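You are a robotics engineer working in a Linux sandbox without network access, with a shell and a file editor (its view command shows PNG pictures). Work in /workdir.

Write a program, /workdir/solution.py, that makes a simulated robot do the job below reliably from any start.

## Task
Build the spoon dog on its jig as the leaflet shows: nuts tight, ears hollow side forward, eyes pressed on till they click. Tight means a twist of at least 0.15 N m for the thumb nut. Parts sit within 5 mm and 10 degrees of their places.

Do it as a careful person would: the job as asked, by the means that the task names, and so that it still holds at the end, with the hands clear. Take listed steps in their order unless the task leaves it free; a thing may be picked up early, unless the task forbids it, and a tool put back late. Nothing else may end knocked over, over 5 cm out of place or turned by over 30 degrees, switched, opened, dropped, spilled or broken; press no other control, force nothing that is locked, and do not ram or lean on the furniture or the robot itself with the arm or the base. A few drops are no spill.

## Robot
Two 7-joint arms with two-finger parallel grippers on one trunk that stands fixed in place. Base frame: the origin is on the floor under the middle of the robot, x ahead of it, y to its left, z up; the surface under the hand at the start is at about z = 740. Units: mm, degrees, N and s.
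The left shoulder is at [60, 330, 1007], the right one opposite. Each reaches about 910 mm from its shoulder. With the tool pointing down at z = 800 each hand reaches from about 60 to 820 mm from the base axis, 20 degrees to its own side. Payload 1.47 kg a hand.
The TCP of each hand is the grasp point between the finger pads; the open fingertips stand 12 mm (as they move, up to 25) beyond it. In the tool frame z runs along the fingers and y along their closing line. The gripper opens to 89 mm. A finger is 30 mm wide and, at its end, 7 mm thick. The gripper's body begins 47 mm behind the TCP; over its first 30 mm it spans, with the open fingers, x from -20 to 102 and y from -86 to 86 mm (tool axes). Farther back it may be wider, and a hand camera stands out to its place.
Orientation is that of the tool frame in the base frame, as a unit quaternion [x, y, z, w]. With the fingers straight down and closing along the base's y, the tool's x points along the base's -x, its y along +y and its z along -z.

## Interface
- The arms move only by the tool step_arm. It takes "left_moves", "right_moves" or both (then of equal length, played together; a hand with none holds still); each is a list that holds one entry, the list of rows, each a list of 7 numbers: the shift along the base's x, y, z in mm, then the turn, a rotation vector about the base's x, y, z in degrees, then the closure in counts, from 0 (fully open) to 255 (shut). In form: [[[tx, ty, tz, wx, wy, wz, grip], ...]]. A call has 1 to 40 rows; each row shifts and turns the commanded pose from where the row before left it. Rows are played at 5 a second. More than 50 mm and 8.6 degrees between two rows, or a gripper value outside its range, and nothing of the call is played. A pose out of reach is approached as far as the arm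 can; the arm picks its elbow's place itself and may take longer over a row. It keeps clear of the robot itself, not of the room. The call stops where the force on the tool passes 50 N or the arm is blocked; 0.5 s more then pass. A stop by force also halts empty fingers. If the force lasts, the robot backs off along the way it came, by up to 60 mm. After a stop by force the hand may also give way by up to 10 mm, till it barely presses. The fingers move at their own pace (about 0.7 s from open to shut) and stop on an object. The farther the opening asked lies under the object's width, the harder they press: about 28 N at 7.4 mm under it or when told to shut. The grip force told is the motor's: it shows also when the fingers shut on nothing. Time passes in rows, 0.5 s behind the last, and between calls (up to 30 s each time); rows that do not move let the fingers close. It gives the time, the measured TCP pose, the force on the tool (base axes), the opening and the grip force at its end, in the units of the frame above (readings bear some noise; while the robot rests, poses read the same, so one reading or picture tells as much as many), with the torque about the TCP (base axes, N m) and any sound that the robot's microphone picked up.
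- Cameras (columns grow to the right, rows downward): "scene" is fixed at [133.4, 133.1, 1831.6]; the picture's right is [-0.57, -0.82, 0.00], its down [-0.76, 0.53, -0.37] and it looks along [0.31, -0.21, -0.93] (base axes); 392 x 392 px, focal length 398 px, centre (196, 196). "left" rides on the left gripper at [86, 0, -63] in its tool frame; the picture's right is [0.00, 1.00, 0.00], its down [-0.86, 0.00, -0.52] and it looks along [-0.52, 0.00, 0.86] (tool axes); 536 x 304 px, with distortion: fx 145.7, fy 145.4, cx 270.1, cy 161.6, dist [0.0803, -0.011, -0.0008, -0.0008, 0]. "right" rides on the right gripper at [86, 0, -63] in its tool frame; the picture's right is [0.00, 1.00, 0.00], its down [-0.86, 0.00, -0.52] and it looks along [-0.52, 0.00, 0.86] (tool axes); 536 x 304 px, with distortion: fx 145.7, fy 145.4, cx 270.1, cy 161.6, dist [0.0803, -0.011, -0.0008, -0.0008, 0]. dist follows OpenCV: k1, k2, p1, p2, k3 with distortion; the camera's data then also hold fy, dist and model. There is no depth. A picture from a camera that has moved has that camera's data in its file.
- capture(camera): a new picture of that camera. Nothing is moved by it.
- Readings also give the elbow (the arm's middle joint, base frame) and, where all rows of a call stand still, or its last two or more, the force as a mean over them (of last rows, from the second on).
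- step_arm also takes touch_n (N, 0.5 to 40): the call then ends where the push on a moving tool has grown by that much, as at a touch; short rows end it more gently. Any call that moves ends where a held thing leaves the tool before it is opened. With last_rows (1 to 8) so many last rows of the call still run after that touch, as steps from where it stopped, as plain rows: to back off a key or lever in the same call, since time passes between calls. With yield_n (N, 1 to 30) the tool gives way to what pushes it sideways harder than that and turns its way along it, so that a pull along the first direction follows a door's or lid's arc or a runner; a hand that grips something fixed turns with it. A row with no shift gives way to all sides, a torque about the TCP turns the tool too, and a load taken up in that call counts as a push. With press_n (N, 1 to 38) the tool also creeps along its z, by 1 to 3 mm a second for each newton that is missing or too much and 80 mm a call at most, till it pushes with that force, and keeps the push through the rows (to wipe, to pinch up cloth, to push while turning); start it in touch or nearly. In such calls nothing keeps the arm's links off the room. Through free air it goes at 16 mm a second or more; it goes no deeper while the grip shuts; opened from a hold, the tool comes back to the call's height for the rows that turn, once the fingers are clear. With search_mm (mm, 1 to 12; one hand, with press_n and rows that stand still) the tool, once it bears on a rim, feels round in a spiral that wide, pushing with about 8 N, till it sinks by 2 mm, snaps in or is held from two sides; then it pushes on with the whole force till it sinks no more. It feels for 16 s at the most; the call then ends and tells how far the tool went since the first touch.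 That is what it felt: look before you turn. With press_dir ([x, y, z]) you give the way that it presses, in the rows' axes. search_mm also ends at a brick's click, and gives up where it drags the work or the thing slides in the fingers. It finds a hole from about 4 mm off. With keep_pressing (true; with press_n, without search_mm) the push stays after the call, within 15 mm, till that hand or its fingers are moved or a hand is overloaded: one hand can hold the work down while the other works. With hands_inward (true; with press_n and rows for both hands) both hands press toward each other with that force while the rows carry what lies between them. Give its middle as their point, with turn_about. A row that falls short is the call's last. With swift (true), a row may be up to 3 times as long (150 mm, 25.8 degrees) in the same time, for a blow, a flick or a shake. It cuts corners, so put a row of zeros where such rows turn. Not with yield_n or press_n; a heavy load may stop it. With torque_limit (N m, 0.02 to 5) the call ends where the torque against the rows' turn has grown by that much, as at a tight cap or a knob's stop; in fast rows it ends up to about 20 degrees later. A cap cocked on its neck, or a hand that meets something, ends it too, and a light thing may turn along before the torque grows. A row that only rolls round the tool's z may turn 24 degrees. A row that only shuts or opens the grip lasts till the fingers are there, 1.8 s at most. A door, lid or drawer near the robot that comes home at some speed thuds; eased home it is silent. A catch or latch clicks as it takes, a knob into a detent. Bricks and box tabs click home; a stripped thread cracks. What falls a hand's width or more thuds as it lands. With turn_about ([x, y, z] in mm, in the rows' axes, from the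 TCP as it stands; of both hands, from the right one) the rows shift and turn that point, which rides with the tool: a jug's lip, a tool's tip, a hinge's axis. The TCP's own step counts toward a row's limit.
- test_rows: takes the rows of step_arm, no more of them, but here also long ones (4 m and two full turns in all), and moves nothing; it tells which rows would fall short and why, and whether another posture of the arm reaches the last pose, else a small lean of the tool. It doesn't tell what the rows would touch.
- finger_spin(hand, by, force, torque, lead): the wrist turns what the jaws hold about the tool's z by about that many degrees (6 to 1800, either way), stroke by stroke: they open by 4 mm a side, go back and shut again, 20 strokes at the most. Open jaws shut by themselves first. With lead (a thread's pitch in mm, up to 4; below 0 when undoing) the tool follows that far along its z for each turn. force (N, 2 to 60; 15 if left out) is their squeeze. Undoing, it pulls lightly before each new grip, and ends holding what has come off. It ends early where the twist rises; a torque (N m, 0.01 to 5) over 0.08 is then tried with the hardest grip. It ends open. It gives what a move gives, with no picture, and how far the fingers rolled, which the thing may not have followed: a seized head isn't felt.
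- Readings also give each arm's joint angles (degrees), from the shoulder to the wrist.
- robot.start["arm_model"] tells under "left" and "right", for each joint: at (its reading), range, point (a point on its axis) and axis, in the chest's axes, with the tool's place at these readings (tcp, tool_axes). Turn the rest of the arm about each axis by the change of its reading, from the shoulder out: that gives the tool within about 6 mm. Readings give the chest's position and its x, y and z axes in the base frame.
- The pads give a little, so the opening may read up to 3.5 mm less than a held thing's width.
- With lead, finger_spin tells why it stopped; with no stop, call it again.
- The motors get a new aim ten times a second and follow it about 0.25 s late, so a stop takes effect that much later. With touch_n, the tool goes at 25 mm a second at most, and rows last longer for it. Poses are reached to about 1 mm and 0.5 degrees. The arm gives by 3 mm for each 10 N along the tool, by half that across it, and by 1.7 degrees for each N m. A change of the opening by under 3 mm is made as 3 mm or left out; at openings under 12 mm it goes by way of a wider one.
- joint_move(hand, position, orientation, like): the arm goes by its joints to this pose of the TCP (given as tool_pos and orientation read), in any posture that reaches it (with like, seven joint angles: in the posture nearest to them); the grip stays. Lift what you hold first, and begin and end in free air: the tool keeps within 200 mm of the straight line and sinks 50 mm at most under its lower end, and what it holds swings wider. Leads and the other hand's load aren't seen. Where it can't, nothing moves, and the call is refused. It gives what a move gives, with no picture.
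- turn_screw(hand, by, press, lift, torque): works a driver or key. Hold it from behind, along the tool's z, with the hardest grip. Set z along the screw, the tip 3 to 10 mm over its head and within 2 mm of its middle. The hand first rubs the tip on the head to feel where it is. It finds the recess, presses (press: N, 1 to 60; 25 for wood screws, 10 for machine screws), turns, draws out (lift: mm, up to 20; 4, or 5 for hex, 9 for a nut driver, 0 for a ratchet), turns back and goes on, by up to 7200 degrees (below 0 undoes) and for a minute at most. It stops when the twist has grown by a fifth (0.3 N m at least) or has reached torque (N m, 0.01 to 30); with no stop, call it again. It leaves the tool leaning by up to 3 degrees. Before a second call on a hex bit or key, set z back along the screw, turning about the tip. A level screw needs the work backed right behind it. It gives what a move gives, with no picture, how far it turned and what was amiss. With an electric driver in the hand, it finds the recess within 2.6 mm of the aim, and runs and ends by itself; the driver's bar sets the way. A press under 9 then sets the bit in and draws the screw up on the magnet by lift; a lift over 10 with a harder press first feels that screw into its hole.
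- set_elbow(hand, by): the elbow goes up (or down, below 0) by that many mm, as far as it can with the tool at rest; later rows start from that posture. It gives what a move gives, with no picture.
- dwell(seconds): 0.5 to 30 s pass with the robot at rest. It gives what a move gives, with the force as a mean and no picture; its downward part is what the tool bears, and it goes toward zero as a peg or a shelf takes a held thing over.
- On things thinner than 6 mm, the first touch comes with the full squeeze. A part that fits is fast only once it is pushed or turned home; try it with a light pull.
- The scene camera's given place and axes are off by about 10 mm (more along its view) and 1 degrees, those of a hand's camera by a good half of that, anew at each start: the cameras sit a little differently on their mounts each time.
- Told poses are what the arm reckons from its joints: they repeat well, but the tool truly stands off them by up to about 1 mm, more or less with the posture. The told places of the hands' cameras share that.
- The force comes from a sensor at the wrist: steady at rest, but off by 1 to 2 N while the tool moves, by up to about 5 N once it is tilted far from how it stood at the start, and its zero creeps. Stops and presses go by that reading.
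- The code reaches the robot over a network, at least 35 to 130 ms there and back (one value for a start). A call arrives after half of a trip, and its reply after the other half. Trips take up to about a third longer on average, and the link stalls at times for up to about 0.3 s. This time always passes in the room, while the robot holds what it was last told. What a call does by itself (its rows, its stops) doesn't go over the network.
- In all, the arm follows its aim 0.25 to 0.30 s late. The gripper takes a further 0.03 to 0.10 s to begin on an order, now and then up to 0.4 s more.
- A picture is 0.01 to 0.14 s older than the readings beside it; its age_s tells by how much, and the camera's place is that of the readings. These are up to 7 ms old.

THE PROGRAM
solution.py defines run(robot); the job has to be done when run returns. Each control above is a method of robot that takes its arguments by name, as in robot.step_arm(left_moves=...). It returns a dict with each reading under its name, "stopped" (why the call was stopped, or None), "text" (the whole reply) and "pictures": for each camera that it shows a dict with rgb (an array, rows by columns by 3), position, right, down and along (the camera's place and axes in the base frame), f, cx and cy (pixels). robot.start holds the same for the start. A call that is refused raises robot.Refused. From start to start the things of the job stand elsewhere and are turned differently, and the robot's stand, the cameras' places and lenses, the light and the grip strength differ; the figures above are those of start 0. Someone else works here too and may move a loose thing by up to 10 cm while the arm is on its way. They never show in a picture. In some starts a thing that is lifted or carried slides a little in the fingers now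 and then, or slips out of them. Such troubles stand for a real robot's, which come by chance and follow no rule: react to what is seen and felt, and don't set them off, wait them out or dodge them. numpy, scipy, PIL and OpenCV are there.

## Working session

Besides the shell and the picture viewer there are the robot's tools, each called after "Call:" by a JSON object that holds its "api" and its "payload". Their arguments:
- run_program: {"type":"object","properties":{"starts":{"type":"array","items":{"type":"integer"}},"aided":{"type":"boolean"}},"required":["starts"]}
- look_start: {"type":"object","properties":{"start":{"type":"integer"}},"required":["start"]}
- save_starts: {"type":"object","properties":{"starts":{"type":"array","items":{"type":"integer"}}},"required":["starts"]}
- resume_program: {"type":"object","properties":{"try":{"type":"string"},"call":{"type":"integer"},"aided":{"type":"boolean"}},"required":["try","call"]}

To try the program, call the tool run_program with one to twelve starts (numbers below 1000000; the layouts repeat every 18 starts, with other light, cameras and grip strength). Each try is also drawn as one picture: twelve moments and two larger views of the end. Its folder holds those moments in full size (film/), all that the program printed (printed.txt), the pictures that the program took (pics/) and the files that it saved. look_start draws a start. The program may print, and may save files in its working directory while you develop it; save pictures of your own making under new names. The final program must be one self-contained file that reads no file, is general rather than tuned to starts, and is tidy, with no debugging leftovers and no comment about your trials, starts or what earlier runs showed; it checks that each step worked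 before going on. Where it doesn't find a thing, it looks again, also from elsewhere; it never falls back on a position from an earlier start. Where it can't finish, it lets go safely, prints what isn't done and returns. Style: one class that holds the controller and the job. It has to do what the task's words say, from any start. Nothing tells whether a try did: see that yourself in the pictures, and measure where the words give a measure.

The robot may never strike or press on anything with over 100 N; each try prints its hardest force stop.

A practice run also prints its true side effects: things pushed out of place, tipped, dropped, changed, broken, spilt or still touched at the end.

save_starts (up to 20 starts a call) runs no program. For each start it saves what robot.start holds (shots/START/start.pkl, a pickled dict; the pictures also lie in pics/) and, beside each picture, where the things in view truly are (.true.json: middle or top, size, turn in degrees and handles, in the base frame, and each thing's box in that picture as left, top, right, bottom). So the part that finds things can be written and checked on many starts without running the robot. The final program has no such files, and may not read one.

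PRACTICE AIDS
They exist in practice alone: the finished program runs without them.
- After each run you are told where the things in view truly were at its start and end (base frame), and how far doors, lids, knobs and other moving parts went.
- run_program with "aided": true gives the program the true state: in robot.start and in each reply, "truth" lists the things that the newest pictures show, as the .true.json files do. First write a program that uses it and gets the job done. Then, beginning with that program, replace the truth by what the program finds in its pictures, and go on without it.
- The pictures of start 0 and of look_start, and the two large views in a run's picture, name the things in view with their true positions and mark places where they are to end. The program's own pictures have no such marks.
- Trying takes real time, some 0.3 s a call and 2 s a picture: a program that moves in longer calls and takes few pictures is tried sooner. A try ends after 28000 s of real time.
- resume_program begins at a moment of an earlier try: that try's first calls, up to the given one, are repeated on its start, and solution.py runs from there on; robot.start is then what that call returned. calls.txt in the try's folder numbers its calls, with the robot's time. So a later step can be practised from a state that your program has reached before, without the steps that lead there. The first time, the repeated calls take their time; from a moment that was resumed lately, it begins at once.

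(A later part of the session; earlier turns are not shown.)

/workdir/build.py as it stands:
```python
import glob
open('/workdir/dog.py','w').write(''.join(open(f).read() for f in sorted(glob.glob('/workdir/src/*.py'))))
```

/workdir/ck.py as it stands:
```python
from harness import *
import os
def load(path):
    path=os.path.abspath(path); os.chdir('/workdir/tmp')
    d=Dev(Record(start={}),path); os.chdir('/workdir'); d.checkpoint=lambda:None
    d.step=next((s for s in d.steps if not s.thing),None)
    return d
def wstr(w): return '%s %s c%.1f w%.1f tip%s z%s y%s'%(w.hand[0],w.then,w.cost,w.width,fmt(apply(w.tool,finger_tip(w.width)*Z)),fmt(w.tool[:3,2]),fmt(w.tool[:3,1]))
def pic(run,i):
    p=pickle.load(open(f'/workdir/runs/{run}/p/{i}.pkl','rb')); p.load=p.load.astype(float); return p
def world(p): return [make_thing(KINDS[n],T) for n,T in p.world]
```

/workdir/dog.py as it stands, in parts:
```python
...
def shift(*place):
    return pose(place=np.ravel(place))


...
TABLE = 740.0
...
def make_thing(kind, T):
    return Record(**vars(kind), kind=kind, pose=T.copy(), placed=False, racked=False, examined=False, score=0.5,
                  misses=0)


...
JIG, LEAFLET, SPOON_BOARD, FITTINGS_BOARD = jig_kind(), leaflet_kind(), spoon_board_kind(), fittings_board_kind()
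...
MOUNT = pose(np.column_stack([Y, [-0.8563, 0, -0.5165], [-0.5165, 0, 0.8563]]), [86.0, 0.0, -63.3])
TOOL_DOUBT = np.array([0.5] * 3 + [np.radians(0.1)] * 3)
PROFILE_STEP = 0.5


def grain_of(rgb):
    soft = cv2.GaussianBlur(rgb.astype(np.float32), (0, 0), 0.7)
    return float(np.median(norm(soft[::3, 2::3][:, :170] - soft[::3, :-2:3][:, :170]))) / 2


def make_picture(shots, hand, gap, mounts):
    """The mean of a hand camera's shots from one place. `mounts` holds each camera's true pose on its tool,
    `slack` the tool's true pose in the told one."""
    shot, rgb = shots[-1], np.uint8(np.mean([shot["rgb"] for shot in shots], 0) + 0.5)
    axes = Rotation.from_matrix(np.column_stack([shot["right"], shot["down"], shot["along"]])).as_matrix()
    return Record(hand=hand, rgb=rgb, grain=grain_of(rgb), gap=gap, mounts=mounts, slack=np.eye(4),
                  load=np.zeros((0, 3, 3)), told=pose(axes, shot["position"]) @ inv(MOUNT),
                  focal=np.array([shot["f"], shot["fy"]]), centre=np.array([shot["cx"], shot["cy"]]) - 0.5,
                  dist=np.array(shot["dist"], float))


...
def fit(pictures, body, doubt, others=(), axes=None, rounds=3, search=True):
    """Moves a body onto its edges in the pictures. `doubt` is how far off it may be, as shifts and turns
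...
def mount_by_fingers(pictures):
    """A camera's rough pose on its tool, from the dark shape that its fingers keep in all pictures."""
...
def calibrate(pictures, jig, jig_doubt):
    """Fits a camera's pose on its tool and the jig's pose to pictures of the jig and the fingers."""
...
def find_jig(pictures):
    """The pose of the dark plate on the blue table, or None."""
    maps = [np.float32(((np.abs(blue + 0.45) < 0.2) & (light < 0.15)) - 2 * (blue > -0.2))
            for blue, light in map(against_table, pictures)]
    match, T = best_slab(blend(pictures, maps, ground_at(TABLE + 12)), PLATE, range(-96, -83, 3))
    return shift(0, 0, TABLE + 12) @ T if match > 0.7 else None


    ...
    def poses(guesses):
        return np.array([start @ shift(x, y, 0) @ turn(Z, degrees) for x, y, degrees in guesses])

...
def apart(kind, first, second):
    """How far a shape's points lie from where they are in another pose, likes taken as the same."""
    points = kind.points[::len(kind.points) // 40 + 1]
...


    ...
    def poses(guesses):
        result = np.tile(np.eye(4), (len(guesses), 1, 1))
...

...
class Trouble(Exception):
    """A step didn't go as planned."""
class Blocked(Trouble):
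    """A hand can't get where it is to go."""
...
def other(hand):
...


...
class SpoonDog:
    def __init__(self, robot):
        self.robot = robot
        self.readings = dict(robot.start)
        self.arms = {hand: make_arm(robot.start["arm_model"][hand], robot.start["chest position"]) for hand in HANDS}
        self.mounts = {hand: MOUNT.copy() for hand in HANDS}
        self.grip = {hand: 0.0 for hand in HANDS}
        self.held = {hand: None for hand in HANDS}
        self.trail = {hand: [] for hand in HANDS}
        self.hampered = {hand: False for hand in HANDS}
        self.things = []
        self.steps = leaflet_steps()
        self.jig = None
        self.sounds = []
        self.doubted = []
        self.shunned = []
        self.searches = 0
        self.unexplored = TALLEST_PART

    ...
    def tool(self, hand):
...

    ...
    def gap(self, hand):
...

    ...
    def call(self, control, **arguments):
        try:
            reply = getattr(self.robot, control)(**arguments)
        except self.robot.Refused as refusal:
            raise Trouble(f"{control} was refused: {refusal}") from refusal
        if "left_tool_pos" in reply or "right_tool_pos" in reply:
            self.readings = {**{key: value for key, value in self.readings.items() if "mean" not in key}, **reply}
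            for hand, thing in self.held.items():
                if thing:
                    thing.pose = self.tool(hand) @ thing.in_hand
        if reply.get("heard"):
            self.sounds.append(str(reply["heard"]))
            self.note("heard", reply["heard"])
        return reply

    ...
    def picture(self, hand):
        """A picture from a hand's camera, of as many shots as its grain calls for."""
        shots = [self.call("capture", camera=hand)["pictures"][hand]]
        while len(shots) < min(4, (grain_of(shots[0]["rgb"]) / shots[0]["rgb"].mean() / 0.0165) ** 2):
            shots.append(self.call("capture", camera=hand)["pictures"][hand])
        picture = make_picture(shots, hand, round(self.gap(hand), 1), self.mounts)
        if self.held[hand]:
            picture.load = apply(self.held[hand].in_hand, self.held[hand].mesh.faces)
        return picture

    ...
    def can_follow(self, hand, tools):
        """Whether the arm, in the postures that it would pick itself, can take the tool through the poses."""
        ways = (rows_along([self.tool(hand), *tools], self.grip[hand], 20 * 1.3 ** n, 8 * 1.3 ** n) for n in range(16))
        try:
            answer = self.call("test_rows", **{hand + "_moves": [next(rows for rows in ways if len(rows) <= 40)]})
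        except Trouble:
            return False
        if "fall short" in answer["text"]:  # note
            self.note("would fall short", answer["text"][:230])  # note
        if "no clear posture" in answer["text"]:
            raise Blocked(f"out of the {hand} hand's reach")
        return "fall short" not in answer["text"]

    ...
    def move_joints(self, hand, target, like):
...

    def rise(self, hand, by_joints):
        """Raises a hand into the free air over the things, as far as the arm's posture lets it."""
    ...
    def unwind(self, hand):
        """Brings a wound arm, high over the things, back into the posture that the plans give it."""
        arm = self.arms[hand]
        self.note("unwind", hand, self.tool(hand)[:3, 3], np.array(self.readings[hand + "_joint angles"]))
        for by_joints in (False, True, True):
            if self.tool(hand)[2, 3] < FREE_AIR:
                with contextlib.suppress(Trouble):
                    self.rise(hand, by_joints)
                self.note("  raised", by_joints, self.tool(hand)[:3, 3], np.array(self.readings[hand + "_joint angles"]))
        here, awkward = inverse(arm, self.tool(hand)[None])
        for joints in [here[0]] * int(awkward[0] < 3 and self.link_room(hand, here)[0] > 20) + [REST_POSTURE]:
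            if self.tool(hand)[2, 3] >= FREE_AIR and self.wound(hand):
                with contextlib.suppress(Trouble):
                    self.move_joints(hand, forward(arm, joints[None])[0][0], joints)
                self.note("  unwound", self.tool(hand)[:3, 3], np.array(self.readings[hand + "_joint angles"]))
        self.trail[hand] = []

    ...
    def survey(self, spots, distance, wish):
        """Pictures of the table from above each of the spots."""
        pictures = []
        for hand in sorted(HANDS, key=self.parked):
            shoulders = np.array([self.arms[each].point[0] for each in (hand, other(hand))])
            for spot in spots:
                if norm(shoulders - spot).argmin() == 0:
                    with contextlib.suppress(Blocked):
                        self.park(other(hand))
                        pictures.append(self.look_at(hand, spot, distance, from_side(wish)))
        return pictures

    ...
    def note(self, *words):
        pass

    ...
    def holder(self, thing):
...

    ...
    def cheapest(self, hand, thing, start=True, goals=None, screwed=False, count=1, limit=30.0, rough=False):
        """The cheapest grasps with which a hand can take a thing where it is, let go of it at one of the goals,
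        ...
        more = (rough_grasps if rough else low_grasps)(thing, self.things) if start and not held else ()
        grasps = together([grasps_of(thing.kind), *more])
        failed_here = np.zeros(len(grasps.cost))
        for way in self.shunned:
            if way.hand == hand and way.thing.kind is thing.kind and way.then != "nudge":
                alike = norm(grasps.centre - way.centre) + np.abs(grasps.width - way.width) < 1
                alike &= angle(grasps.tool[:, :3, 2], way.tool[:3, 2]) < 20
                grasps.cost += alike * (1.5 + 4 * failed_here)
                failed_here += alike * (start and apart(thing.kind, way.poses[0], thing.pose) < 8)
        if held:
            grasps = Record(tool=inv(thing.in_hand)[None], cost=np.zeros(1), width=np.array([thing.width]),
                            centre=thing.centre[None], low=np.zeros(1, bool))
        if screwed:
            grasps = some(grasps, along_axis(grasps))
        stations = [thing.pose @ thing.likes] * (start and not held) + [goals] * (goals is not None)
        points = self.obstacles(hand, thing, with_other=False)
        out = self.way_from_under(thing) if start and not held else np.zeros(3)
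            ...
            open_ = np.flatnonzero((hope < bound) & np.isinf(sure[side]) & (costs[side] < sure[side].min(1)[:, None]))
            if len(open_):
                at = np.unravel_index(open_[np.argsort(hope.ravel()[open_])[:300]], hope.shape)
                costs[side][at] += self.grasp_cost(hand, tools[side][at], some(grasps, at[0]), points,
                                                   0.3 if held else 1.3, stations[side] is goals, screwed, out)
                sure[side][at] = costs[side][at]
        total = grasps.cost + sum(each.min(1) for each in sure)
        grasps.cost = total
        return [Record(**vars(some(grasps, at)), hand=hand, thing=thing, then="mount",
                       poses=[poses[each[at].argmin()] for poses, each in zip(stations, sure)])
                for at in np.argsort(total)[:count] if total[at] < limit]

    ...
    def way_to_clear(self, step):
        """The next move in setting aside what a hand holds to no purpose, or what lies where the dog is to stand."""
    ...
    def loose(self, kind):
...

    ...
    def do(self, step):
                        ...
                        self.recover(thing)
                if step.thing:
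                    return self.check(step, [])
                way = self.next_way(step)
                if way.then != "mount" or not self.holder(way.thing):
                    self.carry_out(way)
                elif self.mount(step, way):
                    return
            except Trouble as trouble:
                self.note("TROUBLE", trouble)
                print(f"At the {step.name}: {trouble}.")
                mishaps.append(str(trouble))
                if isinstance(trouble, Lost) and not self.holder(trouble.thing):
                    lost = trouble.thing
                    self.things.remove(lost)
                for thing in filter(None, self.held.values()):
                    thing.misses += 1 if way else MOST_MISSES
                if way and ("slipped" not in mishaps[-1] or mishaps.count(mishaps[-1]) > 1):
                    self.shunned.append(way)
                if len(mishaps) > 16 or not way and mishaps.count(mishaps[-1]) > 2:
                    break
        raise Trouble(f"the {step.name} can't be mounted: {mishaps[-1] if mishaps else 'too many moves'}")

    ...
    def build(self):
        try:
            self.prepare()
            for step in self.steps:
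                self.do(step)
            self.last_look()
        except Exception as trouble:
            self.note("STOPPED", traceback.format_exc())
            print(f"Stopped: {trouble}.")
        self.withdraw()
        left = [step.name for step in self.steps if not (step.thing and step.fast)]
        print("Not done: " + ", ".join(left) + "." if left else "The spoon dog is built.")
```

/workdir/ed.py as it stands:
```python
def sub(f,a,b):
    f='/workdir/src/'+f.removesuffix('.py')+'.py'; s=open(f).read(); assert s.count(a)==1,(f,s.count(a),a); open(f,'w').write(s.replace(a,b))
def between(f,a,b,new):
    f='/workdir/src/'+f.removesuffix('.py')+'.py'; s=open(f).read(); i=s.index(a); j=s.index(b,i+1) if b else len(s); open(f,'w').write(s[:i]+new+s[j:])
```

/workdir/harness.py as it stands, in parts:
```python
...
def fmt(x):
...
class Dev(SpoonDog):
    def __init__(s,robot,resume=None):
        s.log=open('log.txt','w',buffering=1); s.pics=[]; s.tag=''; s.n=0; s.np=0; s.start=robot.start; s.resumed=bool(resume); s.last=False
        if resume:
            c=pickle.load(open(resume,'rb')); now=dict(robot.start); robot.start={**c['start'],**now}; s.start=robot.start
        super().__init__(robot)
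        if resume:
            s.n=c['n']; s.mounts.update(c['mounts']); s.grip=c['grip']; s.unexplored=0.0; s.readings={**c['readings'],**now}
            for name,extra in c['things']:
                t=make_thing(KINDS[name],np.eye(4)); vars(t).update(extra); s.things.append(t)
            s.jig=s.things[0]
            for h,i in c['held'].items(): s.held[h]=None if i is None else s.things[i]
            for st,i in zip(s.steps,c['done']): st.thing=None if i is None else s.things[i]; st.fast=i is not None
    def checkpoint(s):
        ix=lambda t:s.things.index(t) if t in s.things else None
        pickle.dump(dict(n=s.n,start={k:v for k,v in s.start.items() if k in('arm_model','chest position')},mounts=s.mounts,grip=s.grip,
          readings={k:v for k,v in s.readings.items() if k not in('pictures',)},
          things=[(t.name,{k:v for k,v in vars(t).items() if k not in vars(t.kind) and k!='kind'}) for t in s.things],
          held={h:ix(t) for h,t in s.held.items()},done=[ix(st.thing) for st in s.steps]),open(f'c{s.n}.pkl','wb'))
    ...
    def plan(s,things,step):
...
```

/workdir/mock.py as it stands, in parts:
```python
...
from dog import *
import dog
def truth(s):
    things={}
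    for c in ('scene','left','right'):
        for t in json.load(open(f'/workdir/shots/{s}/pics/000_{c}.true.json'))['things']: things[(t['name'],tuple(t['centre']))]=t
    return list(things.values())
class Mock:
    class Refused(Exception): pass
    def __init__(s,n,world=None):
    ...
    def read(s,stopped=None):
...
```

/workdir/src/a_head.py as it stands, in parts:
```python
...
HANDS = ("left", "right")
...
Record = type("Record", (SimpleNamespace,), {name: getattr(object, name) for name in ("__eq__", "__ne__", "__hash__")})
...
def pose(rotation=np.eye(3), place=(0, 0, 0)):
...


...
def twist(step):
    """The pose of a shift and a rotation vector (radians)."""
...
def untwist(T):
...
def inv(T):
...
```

```bash
cd /workdir; export OPENBLAS_NUM_THREADS=1 OMP_NUM_THREADS=1; cat > tmp/e28.py <<'E'
from ed import *
sub('e_fit','''def make_picture(shots, hand, gap, mounts):
    """The mean of a hand camera's shots from one place. `mounts` holds each camera's true pose on its tool,
    `slack` the tool's true pose in the told one."""
    shot, rgb = shots[-1], np.uint8(np.mean([shot["rgb"] for shot in shots], 0) + 0.5)
    axes = Rotation.from_matrix(np.column_stack([shot["right"], shot["down"], shot["along"]])).as_matrix()
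    return Record(hand=hand, rgb=rgb, grain=grain_of(rgb), gap=gap, mounts=mounts, slack=np.eye(4),
                  load=np.zeros((0, 3, 3)), told=pose(axes, shot["position"]) @ inv(MOUNT),
''','''def told_camera(shot):
    axes = Rotation.from_matrix(np.column_stack([shot["right"], shot["down"], shot["along"]])).as_matrix()
    return pose(axes, shot["position"])


def told_mount(shot, tool):
    """A camera's pose on its tool as the robot tells it, without the scatter of the readings."""
    off = untwist(inv(tool @ MOUNT) @ told_camera(shot))
    return MOUNT @ twist(np.where(np.abs(off) > SCATTER, off, 0))


def make_picture(shots, hand, gap, mounts, mount_as_told):
    """The mean of a hand camera's shots from one place. `mounts` holds each camera's true pose on its tool,
    `slack` the tool's true pose in the told one."""
    shot, rgb = shots[-1], np.uint8(np.mean([shot["rgb"] for shot in shots], 0) + 0.5)
    return Record(hand=hand, rgb=rgb, grain=grain_of(rgb), gap=gap, mounts=mounts, slack=np.eye(4),
                  load=np.zeros((0, 3, 3)), told=told_camera(shot) @ inv(mount_as_told),
''')
sub('e_fit','''PROFILE_STEP = 0.5
''','''SCATTER = np.array([1.6, 1.6, 1.2] + [np.radians(0.5)] * 3)  # the most by which two readings of a pose differ
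PROFILE_STEP = 0.5
''')
sub('h_robot','''        self.grip = {hand: 0.0 for hand in HANDS}
''','''        self.told_mounts = {hand: told_mount(robot.start["pictures"][hand], self.tool(hand)) for hand in HANDS}
        self.grip = {hand: 0.0 for hand in HANDS}
''')
sub('h_robot','round(self.gap(hand), 1), self.mounts)','round(self.gap(hand), 1), self.mounts, self.told_mounts[hand])')
sub('h_robot','raise Trouble(f"{control} was refused','raise Blocked(f"{control} was refused')
sub('h_robot','''rows in ways if len(rows) <= 40)]})
        except Trouble:''','''rows in ways if len(rows) <= 40)]})
        except Blocked:''')
sub('h_robot','''                with contextlib.suppress(Trouble):
                    self.rise(''','''                with contextlib.suppress(Blocked):
                    self.rise(''')
sub('h_robot','''                with contextlib.suppress(Trouble):
                    self.move_joints(''','''                with contextlib.suppress(Blocked):
                    self.move_joints(''')
sub('i_plan','apart(thing.kind, way.poses[0], thing.pose) < 8)','apart(thing.kind, way.found_at, thing.pose) < 8)')
sub('i_plan','hand=hand, thing=thing, then="mount",\n','hand=hand, thing=thing, found_at=thing.pose, then="mount",\n')
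sub('j_job','''            except Trouble as trouble:
                self.note("TROUBLE", trouble)
''','''            except Exception as trouble:
                self.note("TROUBLE", trouble if isinstance(trouble, Trouble) else traceback.format_exc())
''')
sub('j_job','''                    self.things.remove(lost)
''','''                    self.things = [thing for thing in self.things if thing is not lost]
''')
sub('j_job','''            except Trouble as trouble:
                print(f"The {hand} hand stays''','''            except Exception as trouble:
                print(f"The {hand} hand stays''')
E
./py tmp/e28.py; grep -n "class Record" -A8 src/a_head.py; grep -n "pictures\|make_picture" mock.py dev.py lib.py | head; cat final.py | head -60; cat rs; cat solution.py
```

```text
mock.py:98:        p=make_picture([shot],h,s.gap[h],s.mounts); C=dog.camera(p); K=2
mock.py:133:        shot['rgb']=im.clip(0,255).astype(np.uint8); return dict(pictures={h:shot},stopped=None,text='')
dev.py:13:        q=make_picture([p],p['cam'],p[p['cam']+'_gap'],mounts); q.tag=p['tag']; q.raw=p; out.append(q)
lib.py:34:        r=s.r.capture(camera=cam); p=dict(r['pictures'][cam]); p['tag']=tag; p['cam']=cam; p['truth']=r.get('truth')
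"""dog.py without its notes -> the self-contained program (tmp/final_solution.py)"""
import ast,re,subprocess,builtins
subprocess.run(['python3','/workdir/build.py'])
src=open('/workdir/dog.py').read(); lines=src.split('\n'); drop=set()
for n in ast.walk(ast.parse(src)):
    if isinstance(n,ast.Expr) and isinstance(n.value,ast.Call) and getattr(n.value.func,'attr','')=='note': drop|=set(range(n.lineno-1,n.end_lineno))
    if isinstance(n,ast.FunctionDef) and n.name=='note': drop|=set(range(n.lineno-2,n.end_lineno))
out='\n'.join(l for i,l in enumerate(lines) if i not in drop and not l.endswith('# note')).rstrip()+'\n\n\ndef run(robot):\n    SpoonDog(robot).build()\n'
tree=ast.parse(out); open('/workdir/tmp/final_solution.py','w').write(out)
for i,l in enumerate(out.split('\n')):
    if len(l)>120 or l!=l.rstrip(): print('long/ws',i+1,l)
if re.search(r'\bnote\b',out): print('note left')
if '\n\n\n\n' in out or re.search(r'\n\n\n +\S',out): print('blank lines')
loads={n.id for n in ast.walk(tree) if isinstance(n,ast.Name) and isinstance(n.ctx,ast.Load)}|{n.attr for n in ast.walk(tree) if isinstance(n,ast.Attribute) and isinstance(n.ctx,ast.Load)}
for n in ast.walk(tree):
    if isinstance(n,(ast.FunctionDef,ast.ClassDef)) and n.name not in loads and n.name not in('run','__init__'): print('unused',n.name)
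    if isinstance(n,ast.alias) and (n.asname or n.name) not in loads: print('unused import',n.name)
    if isinstance(n,ast.Attribute) and isinstance(n.ctx,ast.Store) and n.attr not in loads: print('unused attr',n.attr)
    if isinstance(n,ast.FunctionDef):
        L={m.id for m in ast.walk(n) if isinstance(m,ast.Name) and isinstance(m.ctx,ast.Load)}
        S={m.id for m in ast.walk(n) if isinstance(m,ast.Name) and isinstance(m.ctx,ast.Store)}|{a.arg for a in n.args.args}|{m.name for m in ast.walk(n) if isinstance(m,ast.ExceptHandler) and m.name}
        if S-L-{'_','self'}: print('unused in',n.name,S-L-{'_','self'})
    if isinstance(n,ast.Call) and getattr(n.func,'id','')=='Record':
        for k in n.keywords:
            if k.arg and k.arg not in loads: print('unused field',k.arg)
for n in tree.body:
    if isinstance(n,ast.Assign):
        for m in ast.walk(n):
            if isinstance(m,ast.Name) and isinstance(m.ctx,ast.Store) and m.id not in loads: print('unused global',m.id)
print(len(out.split('\n')),'lines')
#!/bin/bash
# rs RUN CALL : build and point solution.py at that checkpoint (no args: from the start)
cd /workdir; python3 build.py; cp tmp/sol_dev.py solution.py
if [ -z "$1" ]; then sed -i "s|^RESUME=.*|RESUME=None|" solution.py; else ls runs/$1/c$2.pkl && sed -i "s|^RESUME=.*|RESUME='/workdir/runs/$1/c$2.pkl'|" solution.py; fi
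import sys
sys.path.insert(0,'/workdir')
RESUME=None
def run(robot):
    from harness import Dev,guarded
    guarded(Dev(robot,RESUME),lambda d:d.build())
```

```bash
cd /workdir; export OPENBLAS_NUM_THREADS=1 OMP_NUM_THREADS=1; grep -n "Record" src/a_head.py src/b_mesh.py | head -5; grep -n -A8 "class Record" src/*.py
python3 - <<'E'
s=open('harness.py').read()
s=s.replace("""        super().__init__(robot)
        if resume:
""","""        import dog
        keep=dog.told_mount
        if resume or 'pictures' not in robot.start: robot.start={**robot.start,'pictures':dict(left=None,right=None)}; dog.told_mount=lambda *a:MOUNT
        super().__init__(robot); dog.told_mount=keep
        if resume:
            s.told_mounts=c.get('told_mounts',s.told_mounts)
""").replace("mounts=s.mounts,grip","mounts=s.mounts,told_mounts=s.told_mounts,grip")
open('harness.py','w').write(s)
s=open('mock.py').read().replace("s.gap[h],s.mounts)","s.gap[h],s.mounts,MOUNT)"); open('mock.py','w').write(s)
E
python3 final.py
cat > tmp/c5.py <<'E'
from ck import *
import glob
np.set_printoptions(precision=2)
for f in sorted(glob.glob('shots/*/start.pkl'),key=lambda f:int(f.split('/')[1])):
    d=SpoonDog(Record(start=pickle.load(open(f,'rb'))))
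    off={h:untwist(inv(MOUNT)@d.told_mounts[h]) for h in HANDS}
    if any(np.abs(v).max()>1e-6 for v in off.values()): print(f,off); T=d.told_mounts
pics=[pic('053_start134',i) for i in range(14)]
mounts={h:MOUNT.copy() for h in HANDS}
for p in pics: p.told=p.told@MOUNT@inv(T[p.hand]); p.mounts=mounts; p.slack=np.eye(4)
for h in HANDS: mounts[h]=mount_by_fingers([p for p in pics[:6] if p.hand==h])
J=find_jig(pics[:6]); print(J[:3,3])
for h in HANDS:
    own=[p for p in pics if p.hand==h]; jig=make_thing(JIG,J)
    fit(own[-4:], jig, np.array([6, 6, 4, 0.3, 0.3, 1.5]))
    s=calibrate(own, jig, np.array([4, 4, 1.5, 0.1, 0.1, 1]))
    print(h,round(s,3),fmt(untwist(inv(MOUNT)@mounts[h])*[1,1,1,57.3,57.3,57.3]),jig.pose[:3,3])
d=load(sorted(glob.glob('runs/053_start135/c*.pkl'))[0]); print(d.told_mounts['left'][:3,3])
E
./py tmp/c5.py
```

```text
src/a_head.py:23:Record = type("Record", (SimpleNamespace,), {name: getattr(object, name) for name in ("__eq__", "__ne__", "__hash__")})
src/b_mesh.py:23:    return Record(faces=faces, edges=edges[real], sides=sides[real], painted=np.zeros(real.sum(), bool))
src/b_mesh.py:79:    return Record(faces=np.zeros((0, 3, 3)), edges=edges, sides=np.tile(Z, (len(edges), 2, 1)),
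src/b_mesh.py:85:    return Record(faces=faces if np.linalg.det(T) > 0 else faces[:, ::-1], edges=apply(T, mesh.edges),
src/b_mesh.py:90:    return Record(**{key: np.concatenate([getattr(mesh, key) for mesh in meshes])
3040 lines
shots/134/start.pkl {'left': array([ 0.  , -0.  , 10.77, -0.  ,  0.  ,  0.  ]), 'right': array([ 0., -0.,  0., -0.,  0.,  0.])}
[565.  152.5 752. ]
left 0.536 [-3.6 -0.1 -12.7 -0.1 -0.1 -0.0] [570.41 152.74 751.87]
right 0.621 [1.6 -8.3 -2.2 -0.3 -0.0 -0.3] [569.21 152.63 751.92]Traceback (most recent call last):
  File "/workdir/tmp/c5.py", line 18, in <module>
    d=load(sorted(glob.glob('runs/053_start135/c*.pkl'))[0]); print(d.told_mounts['left'][:3,3])
  File "/workdir/ck.py", line 5, in load
    d=Dev(Record(start={}),path); os.chdir('/workdir'); d.checkpoint=lambda:None
  File "/workdir/harness.py", line 19, in __init__
    super().__init__(robot); dog.told_mount=keep
    ~~~~~~~~~~~~~~~~^^^^^^^
  File "/workdir/dog.py", line 1581, in __init__
    self.told_mounts = {hand: told_mount(robot.start["pictures"][hand], self.tool(hand)) for hand in HANDS}
                                                                        ~~~~~~~~~^^^^^^
  File "/workdir/dog.py", line 1598, in tool
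    rotation = Rotation.from_quat(self.readings[hand + "_orientation"]).as_matrix()
                                  ~~~~~~~~~~~~~^^^^^^^^^^^^^^^^^^^^^^^
KeyError: 'left_orientation'
```

```bash
cd /workdir; export OPENBLAS_NUM_THREADS=1 OMP_NUM_THREADS=1; sed -i "s/robot.start={\*\*c\['start'\],\*\*now}; s.start=robot.start/robot.start={**c['start'],**c['readings'],**now}; s.start=robot.start/" harness.py; cat > tmp/c6.py <<'E'
from ck import *
import glob,random,time
random.seed(1)
fs=glob.glob('runs/053_start13[4-9]/c*.pkl')+glob.glob('runs/053_start141/c*.pkl'); random.shuffle(fs); t0=time.time(); seen={}
for f in fs:
    if time.time()-t0>200: break
    d=load(f); d.note=lambda *a:None
    if not d.step or not d.loose(d.step.kind): continue
    for k in range(3):
        try:
            things=[t for t in d.loose(d.step.kind) if d.holder(t)] or d.loose(d.step.kind)
            w=d.way_to_clear(d.step) or d.plan(things,d.step)
        except Trouble as e: print(f,e); break
        key=(w.then,bool(d.holder(w.thing))); seen[key]=seen.get(key,0)+1
        d.shunned.append(w)
        for t in filter(None,d.held.values()): t.misses+=1
    for h,t in d.held.items():
        if t:
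            d.held[h]=None; t.pose=shift(450,-100,TABLE+1)@t.rests[0]; d.cheapest(h,t); d.cheapest(other(h),t)
print(seen)
E
./py tmp/c6.py
```

```text
{('mount', False): 29, ('mount', True): 23, ('pass', True): 3, ('set down', True): 7, ('set down', False): 1, ('pass', False): 6}
```

```bash
cd /workdir; python3 final.py && cp tmp/final_solution.py solution.py && cp solution.py bak/solution_054.py && cp -r src bak/src_ctx15a && python3 -c "import ast;ast.parse(open('solution.py').read())" && grep -n "open(\|pickle\|truth\|traceback" solution.py; head -30 solution.py
```

```text
3040 lines
"""Builds the spoon dog on its jig with both arms.

Parts are found and measured by fitting the edges of their models to the hand cameras' pictures.
Lengths are in mm and poses are 4 x 4 matrices. The dog's axes, which all part models share, have
x toward the tail, y to the dog's right and z up.
"""
import contextlib
import functools
import itertools
from types import SimpleNamespace

import cv2
import numpy as np
from scipy.ndimage import gaussian_filter, map_coordinates, maximum_filter
from scipy.spatial import ConvexHull, cKDTree
from scipy.spatial.transform import Rotation, Slerp

HANDS = ("left", "right")
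X, Y, Z = np.eye(3)

# Plain named values. Two records are the same only if they are one object.
Record = type("Record", (SimpleNamespace,), {name: getattr(object, name) for name in ("__eq__", "__ne__", "__hash__")})


# ---------------------------------------------------------------- poses

def pose(rotation=np.eye(3), place=(0, 0, 0)):
    result = np.eye(4)
    result[:3, :3], result[:3, 3] = rotation, place
    return result
```

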